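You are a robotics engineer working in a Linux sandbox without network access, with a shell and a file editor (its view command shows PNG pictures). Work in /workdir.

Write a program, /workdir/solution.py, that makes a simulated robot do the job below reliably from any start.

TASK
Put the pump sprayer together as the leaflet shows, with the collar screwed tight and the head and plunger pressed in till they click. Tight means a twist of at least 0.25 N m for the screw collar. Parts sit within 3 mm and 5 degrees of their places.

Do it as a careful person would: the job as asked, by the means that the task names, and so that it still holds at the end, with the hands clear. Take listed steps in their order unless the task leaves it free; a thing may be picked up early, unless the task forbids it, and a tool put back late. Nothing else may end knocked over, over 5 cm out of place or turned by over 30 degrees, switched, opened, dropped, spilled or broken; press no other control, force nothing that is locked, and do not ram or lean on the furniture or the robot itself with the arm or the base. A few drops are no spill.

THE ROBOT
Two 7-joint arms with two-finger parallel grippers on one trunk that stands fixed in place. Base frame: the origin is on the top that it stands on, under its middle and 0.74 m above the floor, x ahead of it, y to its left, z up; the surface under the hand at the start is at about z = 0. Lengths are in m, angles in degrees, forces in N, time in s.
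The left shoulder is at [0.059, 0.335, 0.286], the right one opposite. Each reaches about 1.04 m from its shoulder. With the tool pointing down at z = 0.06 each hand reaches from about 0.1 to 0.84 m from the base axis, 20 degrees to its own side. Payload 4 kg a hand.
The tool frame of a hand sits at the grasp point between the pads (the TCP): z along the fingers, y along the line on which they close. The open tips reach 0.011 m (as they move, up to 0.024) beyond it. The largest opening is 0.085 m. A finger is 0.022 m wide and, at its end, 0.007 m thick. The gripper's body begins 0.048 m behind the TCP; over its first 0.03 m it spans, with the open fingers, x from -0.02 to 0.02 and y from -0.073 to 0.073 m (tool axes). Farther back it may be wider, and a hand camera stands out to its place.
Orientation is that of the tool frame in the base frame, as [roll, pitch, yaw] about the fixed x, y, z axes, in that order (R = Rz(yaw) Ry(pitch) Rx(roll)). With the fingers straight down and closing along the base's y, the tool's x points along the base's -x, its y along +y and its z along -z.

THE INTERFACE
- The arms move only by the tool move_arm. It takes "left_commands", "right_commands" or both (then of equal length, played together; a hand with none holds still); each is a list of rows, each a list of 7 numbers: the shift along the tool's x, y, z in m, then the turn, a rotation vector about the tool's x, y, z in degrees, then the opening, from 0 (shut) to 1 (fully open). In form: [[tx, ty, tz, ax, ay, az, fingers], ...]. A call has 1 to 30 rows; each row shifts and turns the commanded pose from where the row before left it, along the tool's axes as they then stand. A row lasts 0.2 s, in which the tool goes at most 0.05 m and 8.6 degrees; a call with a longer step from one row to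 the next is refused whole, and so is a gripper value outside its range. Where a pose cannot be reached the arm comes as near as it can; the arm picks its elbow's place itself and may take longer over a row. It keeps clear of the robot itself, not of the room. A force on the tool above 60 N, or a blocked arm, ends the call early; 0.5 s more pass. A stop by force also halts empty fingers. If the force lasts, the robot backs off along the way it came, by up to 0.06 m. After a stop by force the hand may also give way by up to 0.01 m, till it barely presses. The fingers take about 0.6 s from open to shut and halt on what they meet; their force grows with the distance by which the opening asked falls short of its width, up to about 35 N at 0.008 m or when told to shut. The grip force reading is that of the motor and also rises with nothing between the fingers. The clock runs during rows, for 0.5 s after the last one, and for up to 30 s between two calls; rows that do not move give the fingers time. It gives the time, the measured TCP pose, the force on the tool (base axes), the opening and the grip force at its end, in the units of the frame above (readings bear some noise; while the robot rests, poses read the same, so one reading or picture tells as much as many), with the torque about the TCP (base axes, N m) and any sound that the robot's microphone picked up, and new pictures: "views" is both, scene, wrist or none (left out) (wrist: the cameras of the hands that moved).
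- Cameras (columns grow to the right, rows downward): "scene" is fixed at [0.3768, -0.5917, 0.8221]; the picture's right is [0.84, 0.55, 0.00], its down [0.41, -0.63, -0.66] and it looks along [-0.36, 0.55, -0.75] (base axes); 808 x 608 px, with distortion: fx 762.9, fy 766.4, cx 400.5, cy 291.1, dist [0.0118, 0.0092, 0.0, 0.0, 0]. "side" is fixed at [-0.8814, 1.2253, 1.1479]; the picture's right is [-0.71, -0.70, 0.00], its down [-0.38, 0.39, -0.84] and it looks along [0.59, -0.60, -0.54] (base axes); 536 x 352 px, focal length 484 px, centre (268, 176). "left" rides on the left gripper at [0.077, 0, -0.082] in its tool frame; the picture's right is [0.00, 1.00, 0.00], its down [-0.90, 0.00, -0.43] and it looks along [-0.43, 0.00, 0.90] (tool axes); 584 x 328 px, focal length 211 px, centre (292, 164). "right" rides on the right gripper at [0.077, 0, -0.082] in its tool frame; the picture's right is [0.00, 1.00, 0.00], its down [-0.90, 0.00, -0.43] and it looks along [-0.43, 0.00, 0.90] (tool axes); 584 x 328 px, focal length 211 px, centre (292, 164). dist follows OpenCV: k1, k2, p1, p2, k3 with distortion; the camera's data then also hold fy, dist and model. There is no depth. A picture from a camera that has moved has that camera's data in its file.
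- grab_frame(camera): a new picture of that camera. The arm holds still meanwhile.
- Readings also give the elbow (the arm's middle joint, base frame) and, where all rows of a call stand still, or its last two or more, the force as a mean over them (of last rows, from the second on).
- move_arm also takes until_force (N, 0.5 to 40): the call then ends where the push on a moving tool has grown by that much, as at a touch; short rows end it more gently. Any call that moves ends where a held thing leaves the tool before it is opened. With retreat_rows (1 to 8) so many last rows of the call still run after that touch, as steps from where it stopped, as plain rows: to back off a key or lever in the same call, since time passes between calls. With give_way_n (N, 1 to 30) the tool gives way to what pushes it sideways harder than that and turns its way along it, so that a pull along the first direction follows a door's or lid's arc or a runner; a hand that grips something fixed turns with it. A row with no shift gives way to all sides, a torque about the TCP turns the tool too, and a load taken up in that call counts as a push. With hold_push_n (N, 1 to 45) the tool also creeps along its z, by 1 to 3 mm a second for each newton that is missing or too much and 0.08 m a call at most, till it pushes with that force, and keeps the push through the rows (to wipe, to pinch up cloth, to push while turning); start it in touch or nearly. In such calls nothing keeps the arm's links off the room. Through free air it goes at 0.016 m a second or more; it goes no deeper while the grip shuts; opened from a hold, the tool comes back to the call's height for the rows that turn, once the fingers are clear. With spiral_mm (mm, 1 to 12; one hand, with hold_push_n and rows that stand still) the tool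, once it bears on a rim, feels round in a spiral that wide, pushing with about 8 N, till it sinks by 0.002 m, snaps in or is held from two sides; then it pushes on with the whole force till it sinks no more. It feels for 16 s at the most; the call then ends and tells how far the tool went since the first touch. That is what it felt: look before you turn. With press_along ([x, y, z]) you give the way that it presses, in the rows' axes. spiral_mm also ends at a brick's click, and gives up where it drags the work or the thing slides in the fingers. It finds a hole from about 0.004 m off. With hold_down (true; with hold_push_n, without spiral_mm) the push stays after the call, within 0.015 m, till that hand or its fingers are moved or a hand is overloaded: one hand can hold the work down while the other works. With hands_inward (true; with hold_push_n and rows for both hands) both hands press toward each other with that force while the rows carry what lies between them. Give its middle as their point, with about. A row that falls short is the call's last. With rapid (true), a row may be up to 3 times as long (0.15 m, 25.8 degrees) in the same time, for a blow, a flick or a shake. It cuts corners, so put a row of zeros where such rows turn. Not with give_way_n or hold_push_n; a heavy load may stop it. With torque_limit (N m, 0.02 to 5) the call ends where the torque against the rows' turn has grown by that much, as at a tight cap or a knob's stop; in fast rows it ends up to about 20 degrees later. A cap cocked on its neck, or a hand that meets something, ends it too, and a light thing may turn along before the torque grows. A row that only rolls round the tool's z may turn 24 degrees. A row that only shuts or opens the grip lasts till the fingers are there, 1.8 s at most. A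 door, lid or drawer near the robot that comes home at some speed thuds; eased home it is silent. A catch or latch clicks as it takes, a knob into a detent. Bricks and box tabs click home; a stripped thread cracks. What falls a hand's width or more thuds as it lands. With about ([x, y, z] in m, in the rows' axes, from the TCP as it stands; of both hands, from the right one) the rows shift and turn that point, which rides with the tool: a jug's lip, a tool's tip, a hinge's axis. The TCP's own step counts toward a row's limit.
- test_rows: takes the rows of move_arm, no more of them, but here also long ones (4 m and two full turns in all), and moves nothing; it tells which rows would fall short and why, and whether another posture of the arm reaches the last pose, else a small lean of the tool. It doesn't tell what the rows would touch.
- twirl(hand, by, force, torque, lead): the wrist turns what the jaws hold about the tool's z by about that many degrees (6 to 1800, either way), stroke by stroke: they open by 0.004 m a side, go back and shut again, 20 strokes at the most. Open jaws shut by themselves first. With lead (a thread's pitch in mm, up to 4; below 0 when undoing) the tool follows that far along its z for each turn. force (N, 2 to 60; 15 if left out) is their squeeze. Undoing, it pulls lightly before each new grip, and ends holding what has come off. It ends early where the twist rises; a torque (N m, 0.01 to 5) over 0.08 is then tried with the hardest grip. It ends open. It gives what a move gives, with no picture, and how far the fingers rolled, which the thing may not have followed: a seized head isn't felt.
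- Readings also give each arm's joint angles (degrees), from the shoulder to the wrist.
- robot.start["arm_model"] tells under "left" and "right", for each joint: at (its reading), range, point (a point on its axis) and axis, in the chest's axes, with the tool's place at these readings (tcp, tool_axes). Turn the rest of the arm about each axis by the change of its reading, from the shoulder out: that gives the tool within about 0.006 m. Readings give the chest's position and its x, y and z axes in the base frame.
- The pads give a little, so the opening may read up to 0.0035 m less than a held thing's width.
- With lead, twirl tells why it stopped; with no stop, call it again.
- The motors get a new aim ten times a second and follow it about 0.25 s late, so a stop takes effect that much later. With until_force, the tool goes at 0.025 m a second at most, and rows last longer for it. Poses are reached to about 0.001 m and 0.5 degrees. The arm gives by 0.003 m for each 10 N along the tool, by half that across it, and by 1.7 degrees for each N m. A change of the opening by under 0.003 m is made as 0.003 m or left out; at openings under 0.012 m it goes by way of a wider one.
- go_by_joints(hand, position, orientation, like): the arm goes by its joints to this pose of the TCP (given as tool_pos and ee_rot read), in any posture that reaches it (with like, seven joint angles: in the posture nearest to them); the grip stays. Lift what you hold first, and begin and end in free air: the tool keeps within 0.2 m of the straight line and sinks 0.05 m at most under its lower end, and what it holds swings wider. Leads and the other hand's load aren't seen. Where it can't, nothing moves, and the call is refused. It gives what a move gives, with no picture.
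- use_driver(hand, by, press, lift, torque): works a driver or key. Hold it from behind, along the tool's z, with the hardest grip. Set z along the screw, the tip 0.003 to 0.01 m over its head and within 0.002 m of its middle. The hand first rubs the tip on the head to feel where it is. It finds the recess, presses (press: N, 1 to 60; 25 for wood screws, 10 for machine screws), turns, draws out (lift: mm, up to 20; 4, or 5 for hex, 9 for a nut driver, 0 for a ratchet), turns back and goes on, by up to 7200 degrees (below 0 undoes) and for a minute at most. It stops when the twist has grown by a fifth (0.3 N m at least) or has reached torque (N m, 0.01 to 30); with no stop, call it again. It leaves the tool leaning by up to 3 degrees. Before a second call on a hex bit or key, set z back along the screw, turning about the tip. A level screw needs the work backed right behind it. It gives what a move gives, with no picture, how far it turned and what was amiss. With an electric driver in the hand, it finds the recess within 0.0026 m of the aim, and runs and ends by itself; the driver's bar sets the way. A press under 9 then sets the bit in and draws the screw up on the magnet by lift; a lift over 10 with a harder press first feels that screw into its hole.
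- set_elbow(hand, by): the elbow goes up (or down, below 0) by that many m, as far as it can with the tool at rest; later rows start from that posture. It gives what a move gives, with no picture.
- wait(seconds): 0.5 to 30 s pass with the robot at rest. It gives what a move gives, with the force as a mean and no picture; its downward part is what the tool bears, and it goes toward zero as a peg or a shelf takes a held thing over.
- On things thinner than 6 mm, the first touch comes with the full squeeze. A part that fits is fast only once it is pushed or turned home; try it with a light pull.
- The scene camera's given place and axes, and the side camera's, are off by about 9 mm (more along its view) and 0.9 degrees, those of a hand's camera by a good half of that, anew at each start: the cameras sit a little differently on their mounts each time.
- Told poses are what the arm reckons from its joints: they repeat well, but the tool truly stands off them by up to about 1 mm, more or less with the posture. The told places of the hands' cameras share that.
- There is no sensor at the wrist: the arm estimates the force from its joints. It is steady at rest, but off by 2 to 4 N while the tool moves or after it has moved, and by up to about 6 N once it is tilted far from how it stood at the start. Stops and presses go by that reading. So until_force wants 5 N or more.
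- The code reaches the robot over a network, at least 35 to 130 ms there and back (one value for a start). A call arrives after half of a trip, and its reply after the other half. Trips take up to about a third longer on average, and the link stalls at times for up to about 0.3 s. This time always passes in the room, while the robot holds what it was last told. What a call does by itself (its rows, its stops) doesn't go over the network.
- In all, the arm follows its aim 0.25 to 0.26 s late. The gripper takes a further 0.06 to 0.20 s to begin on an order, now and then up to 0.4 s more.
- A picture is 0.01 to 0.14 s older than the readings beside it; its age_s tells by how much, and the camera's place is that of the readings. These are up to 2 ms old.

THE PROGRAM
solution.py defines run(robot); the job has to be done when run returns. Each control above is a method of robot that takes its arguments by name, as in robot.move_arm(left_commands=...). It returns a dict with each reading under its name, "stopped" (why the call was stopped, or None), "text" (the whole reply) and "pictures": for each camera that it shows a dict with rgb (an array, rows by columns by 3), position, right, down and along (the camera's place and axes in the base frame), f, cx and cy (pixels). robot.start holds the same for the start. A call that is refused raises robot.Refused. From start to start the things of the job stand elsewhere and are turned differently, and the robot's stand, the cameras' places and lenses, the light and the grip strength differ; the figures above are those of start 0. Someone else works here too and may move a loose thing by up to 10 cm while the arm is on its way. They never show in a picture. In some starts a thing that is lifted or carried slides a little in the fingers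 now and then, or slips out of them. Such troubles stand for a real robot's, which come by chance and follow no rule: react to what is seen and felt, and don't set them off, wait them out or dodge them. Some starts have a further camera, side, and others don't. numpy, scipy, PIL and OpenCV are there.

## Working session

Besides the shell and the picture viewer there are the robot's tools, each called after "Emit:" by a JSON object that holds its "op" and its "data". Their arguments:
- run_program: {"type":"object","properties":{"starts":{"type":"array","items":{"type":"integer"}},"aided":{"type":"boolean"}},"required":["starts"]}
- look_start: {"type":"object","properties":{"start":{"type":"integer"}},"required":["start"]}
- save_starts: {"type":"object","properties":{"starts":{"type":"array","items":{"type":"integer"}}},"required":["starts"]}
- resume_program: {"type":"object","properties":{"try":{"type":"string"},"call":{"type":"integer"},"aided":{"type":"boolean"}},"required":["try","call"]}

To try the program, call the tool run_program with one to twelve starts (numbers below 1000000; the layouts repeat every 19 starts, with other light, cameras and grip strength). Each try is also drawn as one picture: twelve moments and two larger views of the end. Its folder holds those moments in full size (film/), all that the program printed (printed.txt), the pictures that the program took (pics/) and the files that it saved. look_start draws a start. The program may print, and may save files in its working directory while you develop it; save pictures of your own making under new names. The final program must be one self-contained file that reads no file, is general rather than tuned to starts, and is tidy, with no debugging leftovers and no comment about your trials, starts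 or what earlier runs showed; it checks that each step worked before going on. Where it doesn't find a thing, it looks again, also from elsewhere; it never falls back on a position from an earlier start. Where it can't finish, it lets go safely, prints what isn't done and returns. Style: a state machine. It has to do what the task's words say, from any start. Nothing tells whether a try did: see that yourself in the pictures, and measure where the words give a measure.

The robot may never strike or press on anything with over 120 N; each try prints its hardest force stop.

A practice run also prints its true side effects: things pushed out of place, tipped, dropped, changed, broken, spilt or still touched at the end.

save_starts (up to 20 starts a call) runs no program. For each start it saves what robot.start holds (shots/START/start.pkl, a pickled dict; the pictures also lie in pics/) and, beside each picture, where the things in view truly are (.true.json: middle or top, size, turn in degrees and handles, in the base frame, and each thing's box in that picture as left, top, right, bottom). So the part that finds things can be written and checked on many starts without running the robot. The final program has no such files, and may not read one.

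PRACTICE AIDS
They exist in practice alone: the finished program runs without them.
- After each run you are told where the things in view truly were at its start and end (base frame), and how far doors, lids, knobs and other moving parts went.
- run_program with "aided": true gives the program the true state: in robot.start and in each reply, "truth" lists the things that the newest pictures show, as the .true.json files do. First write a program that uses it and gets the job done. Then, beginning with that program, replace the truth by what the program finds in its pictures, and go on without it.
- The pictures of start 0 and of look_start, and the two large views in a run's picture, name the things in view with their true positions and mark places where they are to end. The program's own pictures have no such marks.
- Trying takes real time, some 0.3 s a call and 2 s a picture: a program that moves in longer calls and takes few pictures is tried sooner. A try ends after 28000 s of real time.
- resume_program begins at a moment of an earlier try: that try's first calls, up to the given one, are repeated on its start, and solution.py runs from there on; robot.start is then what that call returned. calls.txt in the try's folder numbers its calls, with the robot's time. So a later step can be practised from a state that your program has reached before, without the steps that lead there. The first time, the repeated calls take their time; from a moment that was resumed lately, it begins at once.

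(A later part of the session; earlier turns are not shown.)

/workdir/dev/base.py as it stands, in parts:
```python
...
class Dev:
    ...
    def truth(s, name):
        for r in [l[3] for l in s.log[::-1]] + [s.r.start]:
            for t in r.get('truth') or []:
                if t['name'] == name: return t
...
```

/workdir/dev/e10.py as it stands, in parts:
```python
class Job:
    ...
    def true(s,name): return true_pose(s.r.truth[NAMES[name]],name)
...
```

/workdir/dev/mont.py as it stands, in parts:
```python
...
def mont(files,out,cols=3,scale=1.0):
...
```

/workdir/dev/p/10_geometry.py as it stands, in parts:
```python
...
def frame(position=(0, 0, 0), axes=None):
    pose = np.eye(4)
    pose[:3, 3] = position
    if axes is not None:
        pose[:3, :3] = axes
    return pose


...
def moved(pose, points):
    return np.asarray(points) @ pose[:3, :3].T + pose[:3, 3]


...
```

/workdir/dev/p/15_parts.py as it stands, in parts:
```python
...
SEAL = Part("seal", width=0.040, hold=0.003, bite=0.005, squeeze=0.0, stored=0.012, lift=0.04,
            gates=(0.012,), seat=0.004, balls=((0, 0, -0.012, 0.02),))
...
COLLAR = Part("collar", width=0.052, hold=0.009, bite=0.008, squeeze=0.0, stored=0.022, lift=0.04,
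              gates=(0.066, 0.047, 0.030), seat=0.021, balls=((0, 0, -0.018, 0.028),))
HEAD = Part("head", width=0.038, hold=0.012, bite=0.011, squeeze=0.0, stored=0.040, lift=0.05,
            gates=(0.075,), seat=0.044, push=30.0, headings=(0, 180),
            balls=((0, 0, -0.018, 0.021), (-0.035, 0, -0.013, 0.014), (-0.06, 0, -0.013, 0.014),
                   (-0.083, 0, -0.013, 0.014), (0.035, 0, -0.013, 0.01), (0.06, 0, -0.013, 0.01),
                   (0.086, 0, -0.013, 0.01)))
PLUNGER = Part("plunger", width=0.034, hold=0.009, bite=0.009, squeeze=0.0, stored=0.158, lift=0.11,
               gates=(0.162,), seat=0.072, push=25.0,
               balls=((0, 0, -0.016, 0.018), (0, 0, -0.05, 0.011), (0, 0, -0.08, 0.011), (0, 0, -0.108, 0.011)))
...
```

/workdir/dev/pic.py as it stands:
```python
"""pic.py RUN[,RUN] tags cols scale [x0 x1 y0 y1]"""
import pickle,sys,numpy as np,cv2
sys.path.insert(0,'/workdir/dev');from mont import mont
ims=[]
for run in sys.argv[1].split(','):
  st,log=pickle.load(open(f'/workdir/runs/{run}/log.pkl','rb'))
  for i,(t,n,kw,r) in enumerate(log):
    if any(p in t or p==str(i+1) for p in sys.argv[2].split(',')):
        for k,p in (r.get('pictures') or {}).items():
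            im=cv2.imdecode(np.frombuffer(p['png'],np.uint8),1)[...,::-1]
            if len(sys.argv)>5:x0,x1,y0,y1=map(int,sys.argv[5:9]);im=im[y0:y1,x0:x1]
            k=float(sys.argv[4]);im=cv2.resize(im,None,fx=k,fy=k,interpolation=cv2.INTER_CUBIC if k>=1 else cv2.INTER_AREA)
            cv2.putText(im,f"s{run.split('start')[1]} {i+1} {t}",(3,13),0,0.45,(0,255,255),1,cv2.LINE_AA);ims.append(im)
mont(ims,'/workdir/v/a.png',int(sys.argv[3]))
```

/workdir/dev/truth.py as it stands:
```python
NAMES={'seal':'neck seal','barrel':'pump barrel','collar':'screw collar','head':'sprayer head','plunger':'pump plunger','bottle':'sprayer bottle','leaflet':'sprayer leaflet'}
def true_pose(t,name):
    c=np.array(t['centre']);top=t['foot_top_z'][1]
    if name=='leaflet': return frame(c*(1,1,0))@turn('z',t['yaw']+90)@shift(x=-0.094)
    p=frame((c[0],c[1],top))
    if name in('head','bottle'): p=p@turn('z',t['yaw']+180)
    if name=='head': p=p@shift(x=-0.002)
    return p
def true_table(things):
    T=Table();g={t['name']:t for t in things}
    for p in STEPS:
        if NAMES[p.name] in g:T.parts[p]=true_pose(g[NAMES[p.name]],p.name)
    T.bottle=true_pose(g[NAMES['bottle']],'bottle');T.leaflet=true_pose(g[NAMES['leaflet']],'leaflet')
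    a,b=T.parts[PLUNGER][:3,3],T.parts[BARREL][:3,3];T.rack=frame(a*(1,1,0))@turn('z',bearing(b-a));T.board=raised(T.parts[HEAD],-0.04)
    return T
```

View /workdir/v/a.png

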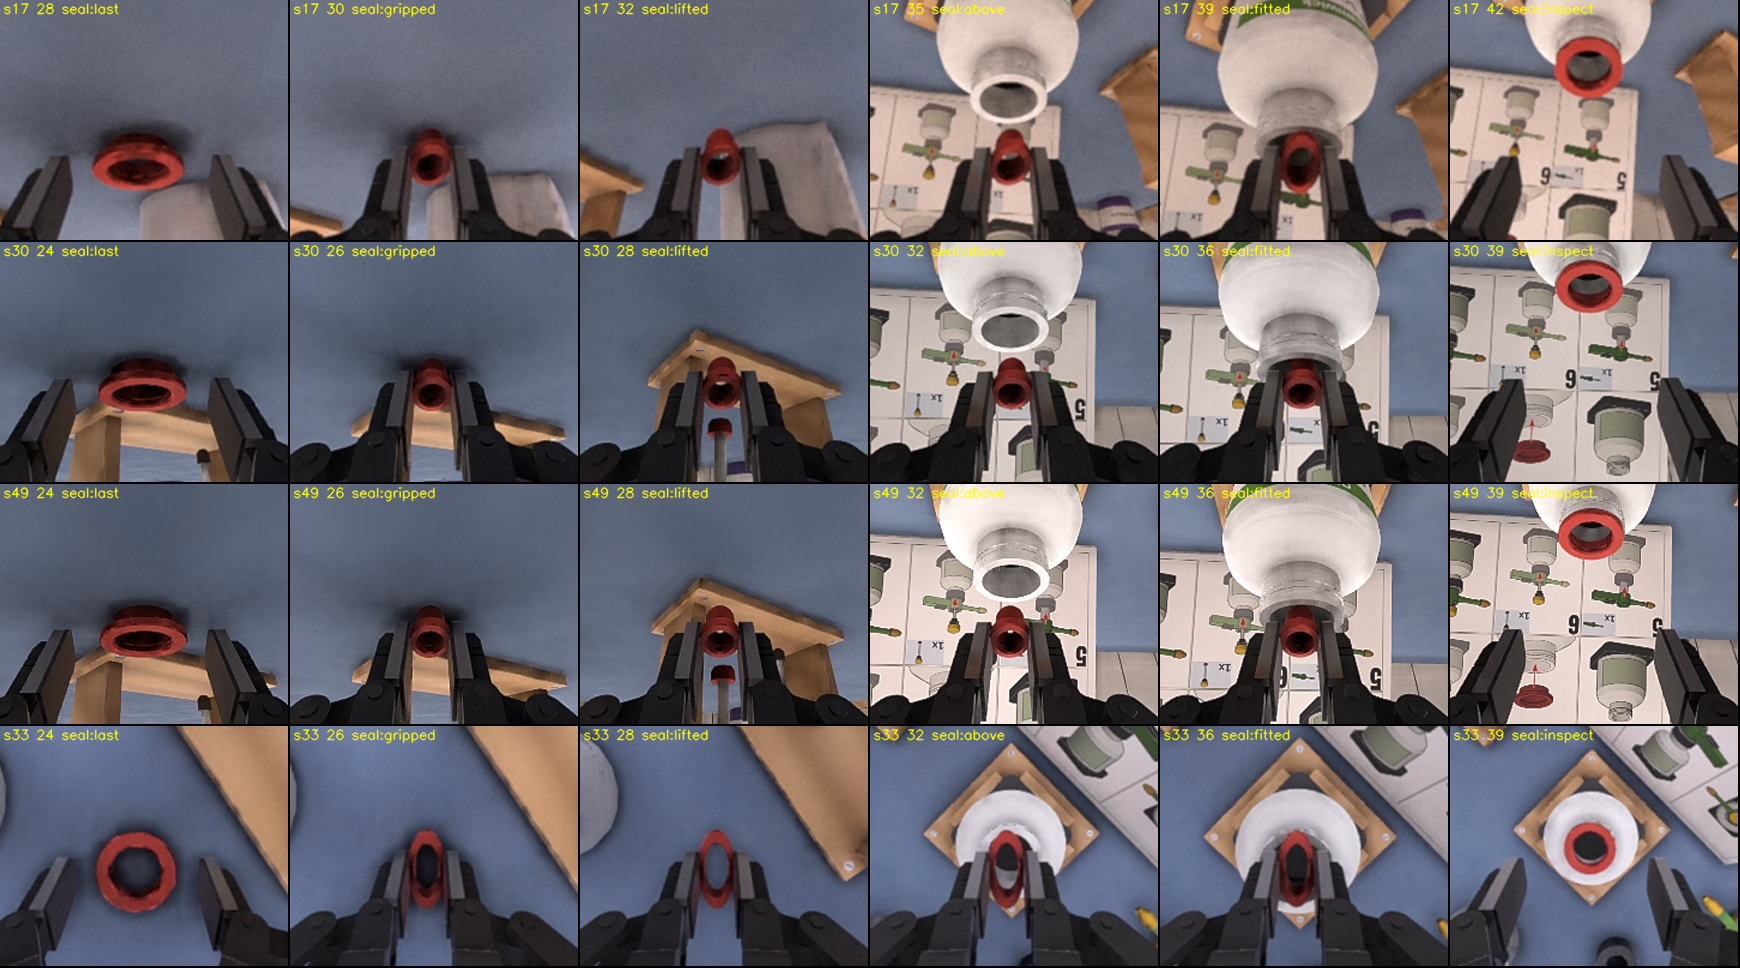

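```bash
cd /workdir && python - <<'E'
import pickle,glob,numpy as np
from scipy.spatial.transform import Rotation as R
np.set_printoptions(precision=4,suppress=True,linewidth=200)
for f in sorted(glob.glob('runs/01[26]_*/log.pkl')):
    st,log=pickle.load(open(f,'rb'))
    out=[f[5:16]]
    for k in('left','right'):
        p=st['pictures'][k];Rt=R.from_euler('xyz',st[k+'_ee_rot'],degrees=True).as_matrix()
        out.append(f"{k[0]} f{p['f']:.1f} c{p['cx']:.1f},{p['cy']:.1f} {Rt.T@(np.array(p['position'])-st[k+'_tool_pos'])} {Rt.T@p['along']}"+('D' if 'dist' in p else ''))
    p=st['pictures']['scene'];out.append(f"{np.array(p['position']).round(2)} {p['f']:.0f} {'side' in st['pictures']}")
    print(*out)
print(st['pictures']['left'].keys(),st['pictures']['scene'].keys())
E
cat dev/cal1.py | head -70
```

```text
012_start0/ l f211.3 c292.0,164.0 [ 0.0763 -0.0002 -0.0816] [-0.4298  0.0012  0.9029] r f211.3 c292.0,164.0 [ 0.0764  0.0004 -0.0818] [-0.4302  0.0018  0.9027] [ 0.38 -0.59  0.82] 763 True
012_start1/ l f211.3 c292.0,164.0 [ 0.0782  0.0007 -0.0816] [-0.4297 -0.0015  0.903 ] r f211.3 c292.0,164.0 [ 0.0772 -0.0006 -0.0819] [-0.4299 -0.002   0.9029] [0.18 0.59 0.79] 751 True
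012_start11 l f211.3 c292.0,164.0 [ 0.0769  0.0015 -0.082 ] [-0.4309  0.0002  0.9024] r f211.3 c292.0,164.0 [ 0.0776 -0.0002 -0.0813] [-0.4306 -0.0002  0.9025] [-0.25  0.39  0.82] 839 True
012_start12 l f211.3 c292.0,164.0 [ 0.0758 -0.0002 -0.0816] [-0.4304 -0.0023  0.9026] r f211.3 c292.0,164.0 [ 0.077   0.0006 -0.0816] [-0.4319 -0.001   0.9019] [-0.28  0.31  0.91] 725 True
012_start13 l f211.3 c292.0,164.0 [ 0.0754  0.0005 -0.0814] [-0.4289  0.0022  0.9033] r f211.3 c292.0,164.0 [ 0.0777  0.0009 -0.0818] [-0.4297  0.0014  0.903 ] [-0.46  0.27  0.68] 738 True
012_start2/ l f211.3 c292.0,164.0 [ 0.0763  0.0012 -0.0818] [-0.4303 -0.0017  0.9027] r f211.3 c292.0,164.0 [ 0.0777  0.0003 -0.0818] [-0.431  -0.0019  0.9024] [0.61 0.25 0.89] 839 True
012_start3/ l f211.3 c292.0,164.0 [ 0.0761  0.0007 -0.0817] [-0.4317  0.0005  0.902 ] r f211.3 c292.0,164.0 [ 0.0773  0.0007 -0.0816] [-0.4308 -0.0009  0.9024] [ 0.78 -0.01  0.88] 768 True
012_start4/ l f211.3 c292.0,164.0 [ 0.076  -0.0007 -0.0816] [-0.4304  0.0005  0.9026] r f211.3 c292.0,164.0 [ 0.0766  0.0004 -0.0818] [-0.4309  0.0011  0.9024] [-0.34 -1.29  1.22] 839 True
012_start6/ l f211.3 c292.0,164.0 [ 0.076   0.0007 -0.0818] [-0.4297  0.0014  0.903 ] r f211.3 c292.0,164.0 [ 0.0775  0.0006 -0.0816] [-0.4305  0.0013  0.9026] [-0.18 -0.47  0.86] 724 True
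012_start7/ l f211.3 c292.0,164.0 [ 0.0758  0.0009 -0.0815] [-0.4292  0.0001  0.9032] r f211.3 c292.0,164.0 [ 0.0773  0.0006 -0.0815] [-0.43    0.0001  0.9028] [-0.67 -0.92  1.3 ] 839 True
012_start8/ l f211.3 c292.0,164.0 [ 0.0772 -0.001  -0.0815] [-0.429   0.0006  0.9033] r f211.3 c292.0,164.0 [ 0.0761 -0.0001 -0.0818] [-0.4289  0.0002  0.9033] [ 0.99 -0.01  1.08] 839 True
012_start9/ l f211.3 c292.0,164.0 [ 0.076  -0.0006 -0.0817] [-0.4315 -0.0005  0.9022] r f211.3 c292.0,164.0 [ 0.0766  0.0005 -0.0816] [-0.4318 -0.0002  0.902 ] [-0.22 -0.63  0.83] 717 True
016_start15 l f211.3 c292.0,164.0 [ 0.0766 -0.0008 -0.0818] [-0.4304  0.0015  0.9027] r f211.3 c292.0,164.0 [ 0.0764  0.0003 -0.0816] [-0.4297  0.0011  0.903 ] [-0.19  0.48  0.8 ] 795 True
016_start16 l f211.3 c292.0,164.0 [ 0.0767 -0.001  -0.0814] [-0.4305 -0.0002  0.9026] r f211.3 c292.0,164.0 [ 0.0757  0.0001 -0.0802] [-0.4294 -0.0005  0.9032] [ 1.   -0.07  1.13] 839 True
016_start17 l f211.3 c292.0,164.0 [ 0.0755  0.0004 -0.0817] [-0.431   0.003   0.9024] r f211.3 c292.0,164.0 [ 0.077   0.001  -0.0817] [-0.4319  0.0022  0.9019] [-0.28  0.26  0.82] 700 True
016_start18 l f211.3 c292.0,164.0 [ 0.0756 -0.0002 -0.0817] [-0.43   -0.0017  0.9029] r f211.3 c292.0,164.0 [ 0.0765  0.0009 -0.0817] [-0.4294 -0.0014  0.9031] [1.16 0.03 1.05] 839 True
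016_start19 l f211.3 c292.0,164.0 [ 0.0754 -0.0006 -0.0819] [-0.4292 -0.0009  0.9032] r f211.3 c292.0,164.0 [ 0.0765  0.0005 -0.0815] [-0.4302  0.0004  0.9027] [1.14 0.08 1.58] 839 True
016_start24 l f211.3 c292.0,164.0 [ 0.077  -0.001  -0.0818] [-0.4311  0.0001  0.9023] r f211.3 c292.0,164.0 [ 0.0762  0.0002 -0.0815] [-0.4307  0.0006  0.9025] [-0.88 -1.04  1.01] 839 True
016_start26 l f211.3 c292.0,164.0 [ 0.0761  0.001  -0.0817] [-0.431   0.0003  0.9024] r f211.3 c292.0,164.0 [ 0.0778  0.0005 -0.0817] [-0.4304  0.0009  0.9026] [-0.46 -0.42  0.71] 753 True
016_start27 l f211.3 c292.0,164.0 [ 0.0779  0.0009 -0.0816] [-0.4318 -0.0004  0.902 ] r f211.3 c292.0,164.0 [ 0.0776 -0.0004 -0.0817] [-0.4312  0.0003  0.9023] [-0.1   0.01  0.79] 371 True
016_start30 l f211.3 c292.0,164.0 [ 0.0779 -0.0001 -0.0817] [-0.4297  0.0004  0.903 ] r f211.3 c292.0,164.0 [ 0.0768 -0.0005 -0.0816] [-0.4287  0.0001  0.9034] [-1.05 -1.38  1.35] 839 True
016_start33 l f211.3 c292.0,164.0 [ 0.0777  0.0006 -0.0817] [-0.4308 -0.0008  0.9024] r f211.3 c292.0,164.0 [ 0.0771 -0.0005 -0.0815] [-0.4297 -0.      0.9029] [-0.1  -0.    0.79] 360 True
016_start46 l f211.3 c292.0,164.0 [ 0.0766 -0.0012 -0.0814] [-0.4305  0.0021  0.9027] r f211.3 c292.0,164.0 [ 0.0759  0.0006 -0.0814] [-0.4311  0.0016  0.9023] [-0.57  0.33  0.65] 699 True
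016_start49 l f211.3 c292.0,164.0 [ 0.0759 -0.0009 -0.0817] [-0.429  -0.0008  0.9034] r f211.3 c292.0,164.0 [ 0.0764  0.0004 -0.0816] [-0.4295  0.0002  0.9031] [-0.55 -1.04  1.25] 839 True
dict_keys(['position', 'right', 'down', 'along', 'f', 'cx', 'cy', 'age_s', 'png']) dict_keys(['position', 'right', 'down', 'along', 'f', 'cx', 'cy', 'fy', 'dist', 'model', 'age_s', 'png'])
exec(open('/workdir/dev/base.py').read())
from scipy.optimize import least_squares
np.set_printoptions(precision=4,suppress=True,linewidth=200)
CP=np.array([0.0771,0,-0.0817]); a=math.asin(0.4295)
CR=np.array([[0,1,0],[-math.cos(a),0,-math.sin(a)],[-math.sin(a),0,math.cos(a)]]).T
def shots(run,h,tag=None):
    st,log=pickle.load(open(f'/workdir/runs/{run}/log.pkl','rb'))
    out=[]
    for t,n,kw,r in log:
        if h in r.get('pictures',{}) and (tag is None or t==tag):
            p=r['pictures'][h]; Rc=np.array([p['right'],p['down'],p['along']]).T
            u,_,v=np.linalg.svd(Rc);Rc=u@v
            out.append(dict(tag=t,rgb=p['rgb'],p=np.array(r[h+'_tool_pos']),R=rpy(r[h+'_ee_rot']),pc=np.array(p['position']),Rc=Rc,f=p['f'],w=r[h+'_gripper_width'],r=r))
    return out
def cam(s,x,mode=0):
    dR=Rot.from_rotvec(x[3:6]).as_matrix()
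    if mode==0: return s['p']+s['R']@(CP+x[:3]), s['R']@CR@dR
    return s['pc']+s['Rc']@CR.T@x[:3], s['Rc']@dR
def feats(s):
    g=cv2.cvtColor(s['rgb'],cv2.COLOR_RGB2GRAY)
    g=cv2.resize(g,None,fx=2,fy=2,interpolation=cv2.INTER_CUBIC)
    k,d=cv2.SIFT_create(contrastThreshold=0.02,enable_precise_upscale=True).detectAndCompute(g,None)
    uv=(np.array([q.pt for q in k])+0.5)/2-0.5
    d=np.sqrt(d/d.sum(1,keepdims=True))
    return uv,d
def calib(S,mode=0,c0=(291.5,163.5),freef=False,verbose=True):
    F=[s.get('F') or s.setdefault('F',feats(s)) for s in S]
    M=[]
    for i in range(len(S)):
        for j in range(i):
            D=F[i][1]@F[j][1].T; b=D.argmax(1); srt=np.sort(D,1)
            ok=(np.sqrt(np.maximum(2-2*srt[:,-1],0))<0.8*np.sqrt(2-2*srt[:,-2]))&(D.argmax(0)[b]==np.arange(len(b)))
            ua,ub=F[i][0][ok],F[j][0][b[ok]]
            mv=np.linalg.norm(ua-ub,axis=1)>3
            M+= [(i,j,*p,*q) for p,q in zip(ua[mv],ub[mv])]
    M=np.array(M);I=M[:,0].astype(int);J=M[:,1].astype(int)
    def geo(x):
        C=[cam(s,x,mode) for s in S];P=np.array([c[0] for c in C]);R=np.array([c[1] for c in C]);f=S[0]['f']*(1+(x[6] if len(x)>6 else 0))
        def ray(u,K):
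            r=np.c_[(u-c0)/f,np.ones(len(u))];return np.einsum('nij,nj->ni',R[K],r)
        a,b=ray(M[:,2:4],I),ray(M[:,4:6],J);t=P[J]-P[I]
        n=np.cross(a,b);e=(n*t).sum(1)
        ga=np.einsum('nji,nj->ni',R[I],np.cross(b,t))[:,:2];gb=np.einsum('nji,nj->ni',R[J],np.cross(t,a))[:,:2]
        nn=(n*n).sum(1);la=(np.cross(t,b)*n).sum(1)/nn;lb=(np.cross(t,a)*n).sum(1)/nn
        return e*f/np.sqrt((ga**2).sum(1)+(gb**2).sum(1)),la,lb,P[I]+a*la[:,None]
    x=np.zeros(7 if freef else 6)
    for th,sc in((15,3),(4,1),(1.2,0.3),(1.0,0.3)):
        e,la,lb,X=geo(x);ok=(abs(e)<th)&(la>0.05)&(lb>0.05)&(la<2)
        r=least_squares(lambda x:np.r_[geo(x)[0][ok],x[:3]/0.004*sc,x[3:]/0.01*sc],x,loss='cauchy',f_scale=sc,x_scale=0.001);x=r.x
    e=geo(x)[0][ok];sd=np.sqrt(np.diag(np.linalg.inv(r.jac.T@r.jac)))*e.std()
    if verbose:print(len(M),ok.sum(),'rms %.2f'%e.std(),'t',(x[:3]*1e3).round(2),'r',np.degrees(x[3:6]).round(3),x[6:],'sd',(sd[:3]*1e3).round(2),np.degrees(sd[3:6]).round(3))
    return x,X[ok]
if __name__=='__main__':
  for run in('009_start10','009_start5','009_start14'):
    for h in('left','right'):
        S=shots(run,h,'cal');print(run,h)
        calib(S,0);calib(S,1);calib(S,0,freef=True);calib([S[i] for i in(0,2,3,5)],0);calib([S[i] for i in(1,3,4,6)],0)
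```

```bash
cd /workdir && ls runs/016_start49 runs/016_start49/film | head -30; python - <<'E'
import pickle,glob,numpy as np,cv2,sys,json
sys.path.insert(0,'dev');from mont import mont
# crops of plunger/barrel/head from scene cameras of saved starts
ims=[]
for s in range(19):
    j=json.load(open(f'shots/{s}/pics/000_scene.true.json'));im=cv2.imread(f'shots/{s}/pics/000_scene.png')
    if s==0:print([(t['name'],t['size']) for t in j['things']]);print(j['things'][0])
    for t in j['things']:
        if t['name'] in('sprayer head',):
            k=[k for k in t if 'box' in k][0];l,tp,r,b=map(int,t[k])
            if r-l<5:continue
            c=im[max(0,tp-8):b+8,max(0,l-8):r+8];k=300/max(c.shape[:2]);ims.append(cv2.resize(c,None,fx=k,fy=k,interpolation=cv2.INTER_CUBIC))
mont(ims[:15],'v/a.png',5)
E
python dev/pic.py 016_start49 head:hover,head:above,plunger:hover,plunger:above,barrel:lifted,barrel:above 6 1 0 1 0 1 >/dev/null; cp v/a.png v/tmp.png; python - <<'E'
import pickle,glob,numpy as np,cv2,sys,json
sys.path.insert(0,'/workdir/dev');from mont import mont
ims=[]
for s in range(19):
    j=json.load(open(f'/workdir/shots/{s}/pics/000_scene.true.json'));im=cv2.imread(f'/workdir/shots/{s}/pics/000_scene.png')
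    for t in j['things']:
        if t['name'] in('sprayer head',):
            k=[k for k in t if 'box' in k][0];l,tp,r,b=map(int,t[k])
            if max(r-l,b-tp)<100:continue
            c=im[max(0,tp-8):b+8,max(0,l-8):r+8];k=330/max(c.shape[:2]);ims.append(cv2.resize(c,None,fx=k,fy=k,interpolation=cv2.INTER_CUBIC))
mont(ims[:10],'/workdir/v/b.png',5)
E
python dev/pic.py 016_start49 head:hover,head:above,plunger:lifted,plunger:above,barrel:lifted,barrel:above 6 2.2 232 352 20 328
```

```text
runs/016_start49:
calls.txt
film
film.png
log.pkl
pics
printed.txt
solution.py

runs/016_start49/film:
00_0s.png
01_26s.png
02_52s.png
03_63s.png
04_81s.png
05_101s.png
06_121s.png
07_143s.png
08_169s.png
09_264s.png
10_310s.png
11_356s.png
[('neck seal', [0.041, 0.041, 0.012]), ('pump barrel', [0.04, 0.04, 0.156]), ('screw collar', [0.053, 0.053, 0.022]), ('sprayer head', [0.188, 0.038, 0.031]), ('pump plunger', [0.034, 0.034, 0.118]), ('sprayer leaflet', [0.42, 0.193, 0.265]), ('sprayer bottle', [0.096, 0.096, 0.12]), ('glass polish tub', [0.099, 0.099, 0.09])]
{'name': 'neck seal', 'centre': [0.061, 0.23, 0.006], 'size': [0.041, 0.041, 0.012], 'yaw': -125.0, 'tilt': 0, 'foot_top_z': [0.0, 0.012], 'box': [502, 210, 528, 231]}
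```

View /workdir/v/a.png

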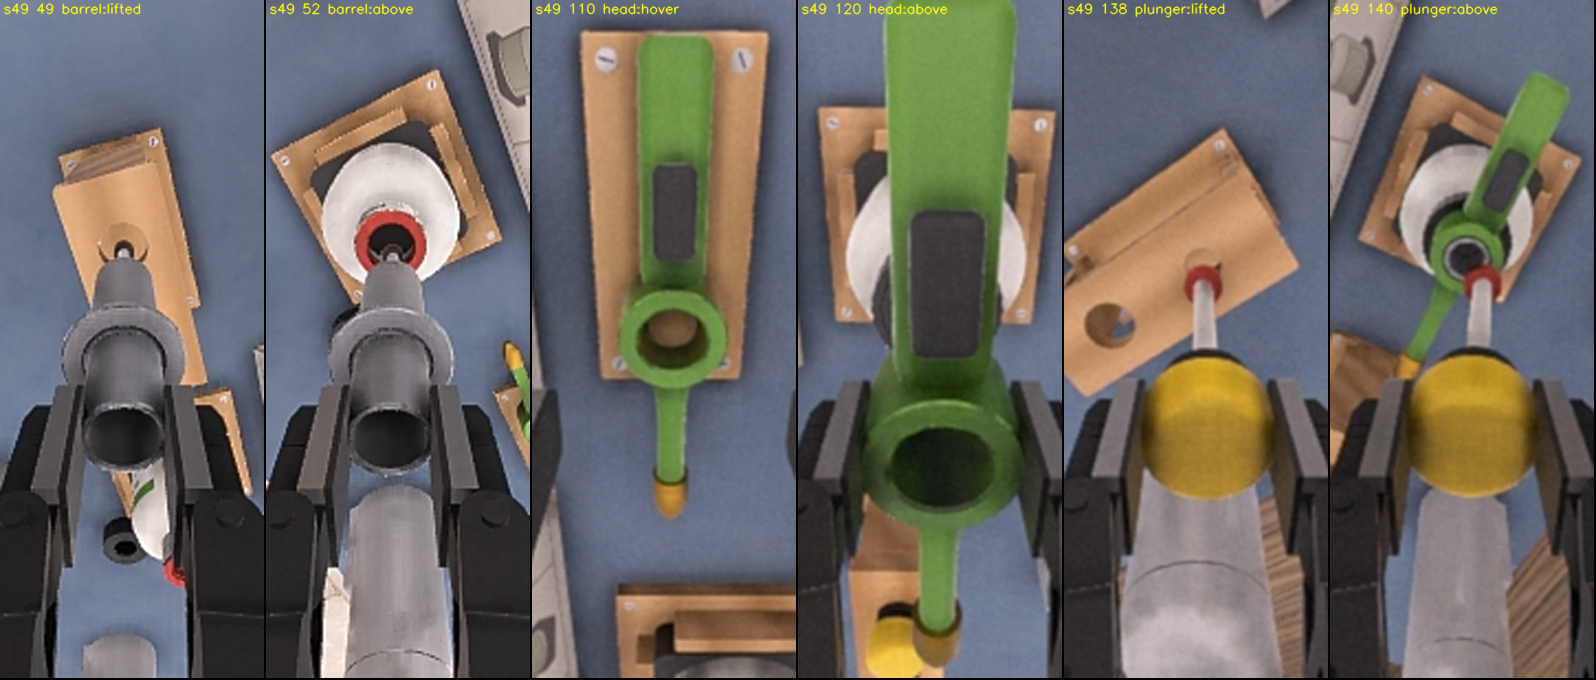

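View /workdir/v/b.png

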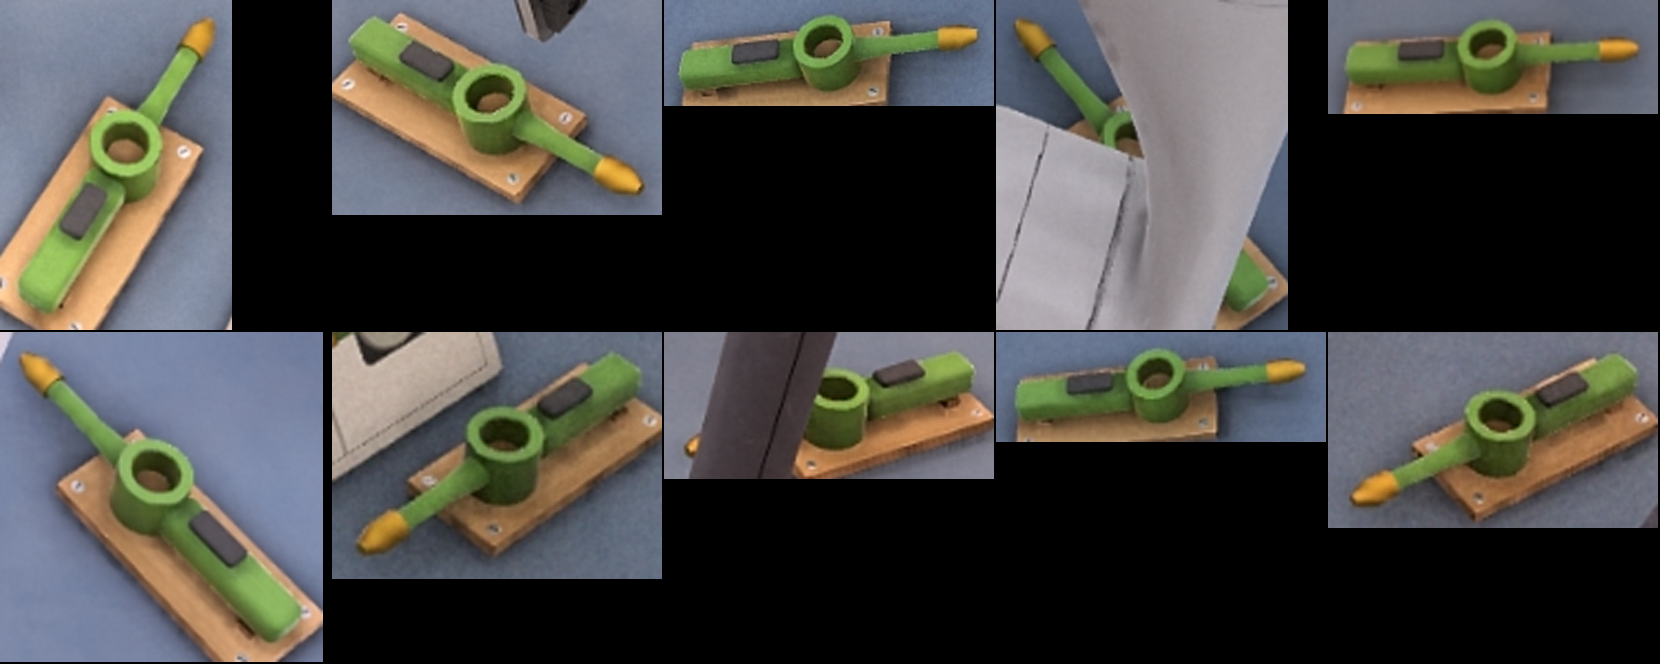

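```bash
cd /workdir && cat > dev/data.py <<'E'
import glob,pickle,sys,time,os
for f in sorted(glob.glob('/workdir/dev/p/[1-4]*.py'))+['/workdir/dev/truth.py']:exec(open(f).read())
sys.path.insert(0,'/workdir/dev');from mont import mont
np.set_printoptions(precision=4,suppress=True,linewidth=220)
RUNS=sorted(os.path.basename(os.path.dirname(f)) for f in glob.glob('/workdir/runs/01[26]_*/log.pkl'))
def toolpose(r,h): return frame(r[h+'_tool_pos'],Rotation.from_euler('xyz',r[h+'_ee_rot'],degrees=True).as_matrix())
def dec(p): return {**p,'rgb':cv2.imdecode(np.frombuffer(p['png'],np.uint8),1)}
class Shot: pass
def shots(run,tags=('',),hand=None):
    st,log=pickle.load(open(f'/workdir/runs/{run}/log.pkl','rb'));out=[];truth={t['name']:t for t in st.get('truth') or []}
    for i,(t,n,kw,r) in enumerate(log):
        if n!='test_rows':truth={**truth,**{x['name']:x for x in r.get('truth') or []}}
        for h,p in (r.get('pictures') or {}).items():
            if h in('left','right') and any(x in t for x in tags) and hand in(None,h):
                s=Shot();s.run=run;s.i=i+1;s.tag=t;s.hand=h;s.pic=dec(p);s.tool=toolpose(r,h);s.width=r[h+'_gripper_width'];s.truth=truth;s.r=r;s.start=st;out.append(s)
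    return out
E
python - <<'E'
exec(open('/workdir/dev/data.py').read())
# colour statistics at known surface points
def camera(p): return frame(p['position'],np.array([p['right'],p['down'],p['along']]).T)
def ring(r,z,n=24): a=np.linspace(0,2*np.pi,n,endpoint=False);return np.c_[r*np.cos(a),r*np.sin(a),z+0*a]
rows={}
for run in RUNS:
    for s in shots(run,('overview',)):
        im=s.pic['rgb'].astype(np.float32);C=np.linalg.inv(camera(s.pic))
        def col(P):
            q=moved(C,P);uv=q[:,:2]/q[:,2:]*211.3+(291.5,163.5);uv=np.clip(uv.round().astype(int),0,(583,327));return np.median(im[uv[:,1],uv[:,0]],0)
        T=true_table(s.truth.values())
        g=np.random.default_rng(0).uniform((0.05,-0.4,0),(0.35,0.4,0),(400,3))
        d=dict(table=col(g),knob=col(moved(T.parts[PLUNGER],ring(0.008,0))),handle=col(moved(T.parts[HEAD],[(x,0,-0.005) for x in np.linspace(-0.085,-0.065,9)])),
          wood=col(moved(T.rack,[(0.03,y,0.13) for y in(-0.022,-0.018,0.018,0.022)])),bottle=col(moved(T.bottle,ring(0.033,-0.025))),collar=col(moved(T.parts[COLLAR],ring(0.02,0))),seal=col(moved(T.parts[SEAL],ring(0.0165,0))))
        for k,v in d.items():rows.setdefault(k,[]).append(v)
tb=np.array(rows['table'])
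for k,v in rows.items():
    v=np.array(v);a=np.log(v[:,0]/v[:,1]);b=np.log(v[:,2]/v[:,1]);L=v.mean(1)
    q=lambda x:np.percentile(x,[0,15,50,85,100]).round(2)
    print(k.ljust(7),'a',q(a),'b',q(b),'L',q(L).round(),'rel',q(L/tb.mean(1)))
E
```

```text
table   a [-0.15 -0.11 -0.09 -0.04 -0.01] b [0.04 0.08 0.11 0.16 0.19] L [ 95. 108. 122. 145. 155.] rel [1. 1. 1. 1. 1.]
knob    a [0.   0.04 0.16 0.21 0.26] b [-1.25 -1.2  -1.03 -0.75 -0.58] L [141. 161. 173. 203. 216.] rel [1.32 1.39 1.45 1.5  1.54]
handle  a [-0.31 -0.28 -0.25 -0.2   0.03] b [-0.68 -0.67 -0.61 -0.36  0.09] L [103. 115. 125. 153. 162.] rel [0.99 1.02 1.05 1.09 1.18]
wood    a [0.12 0.21 0.26 0.28 0.33] b [-0.9  -0.64 -0.51 -0.34 -0.27] L [128. 138. 160. 179. 198.] rel [1.2  1.21 1.28 1.38 1.41]
bottle  a [-0.02  0.    0.04  0.07  0.08] b [-0.07 -0.05 -0.01  0.01  0.02] L [178. 203. 217. 252. 255.] rel [1.62 1.68 1.83 1.9  1.92]
collar  a [-0.06  0.01  0.05  0.08  0.1 ] b [-0.03 -0.01  0.03  0.09  0.12] L [ 59.  71.  80.  96. 104.] rel [0.56 0.63 0.66 0.68 0.73]
seal    a [0.1  0.21 0.77 0.87 1.  ] b [-0.14 -0.09 -0.01  0.05  0.11] L [ 63.  78.  98. 111. 143.] rel [0.62 0.64 0.83 0.89 0.97]
```

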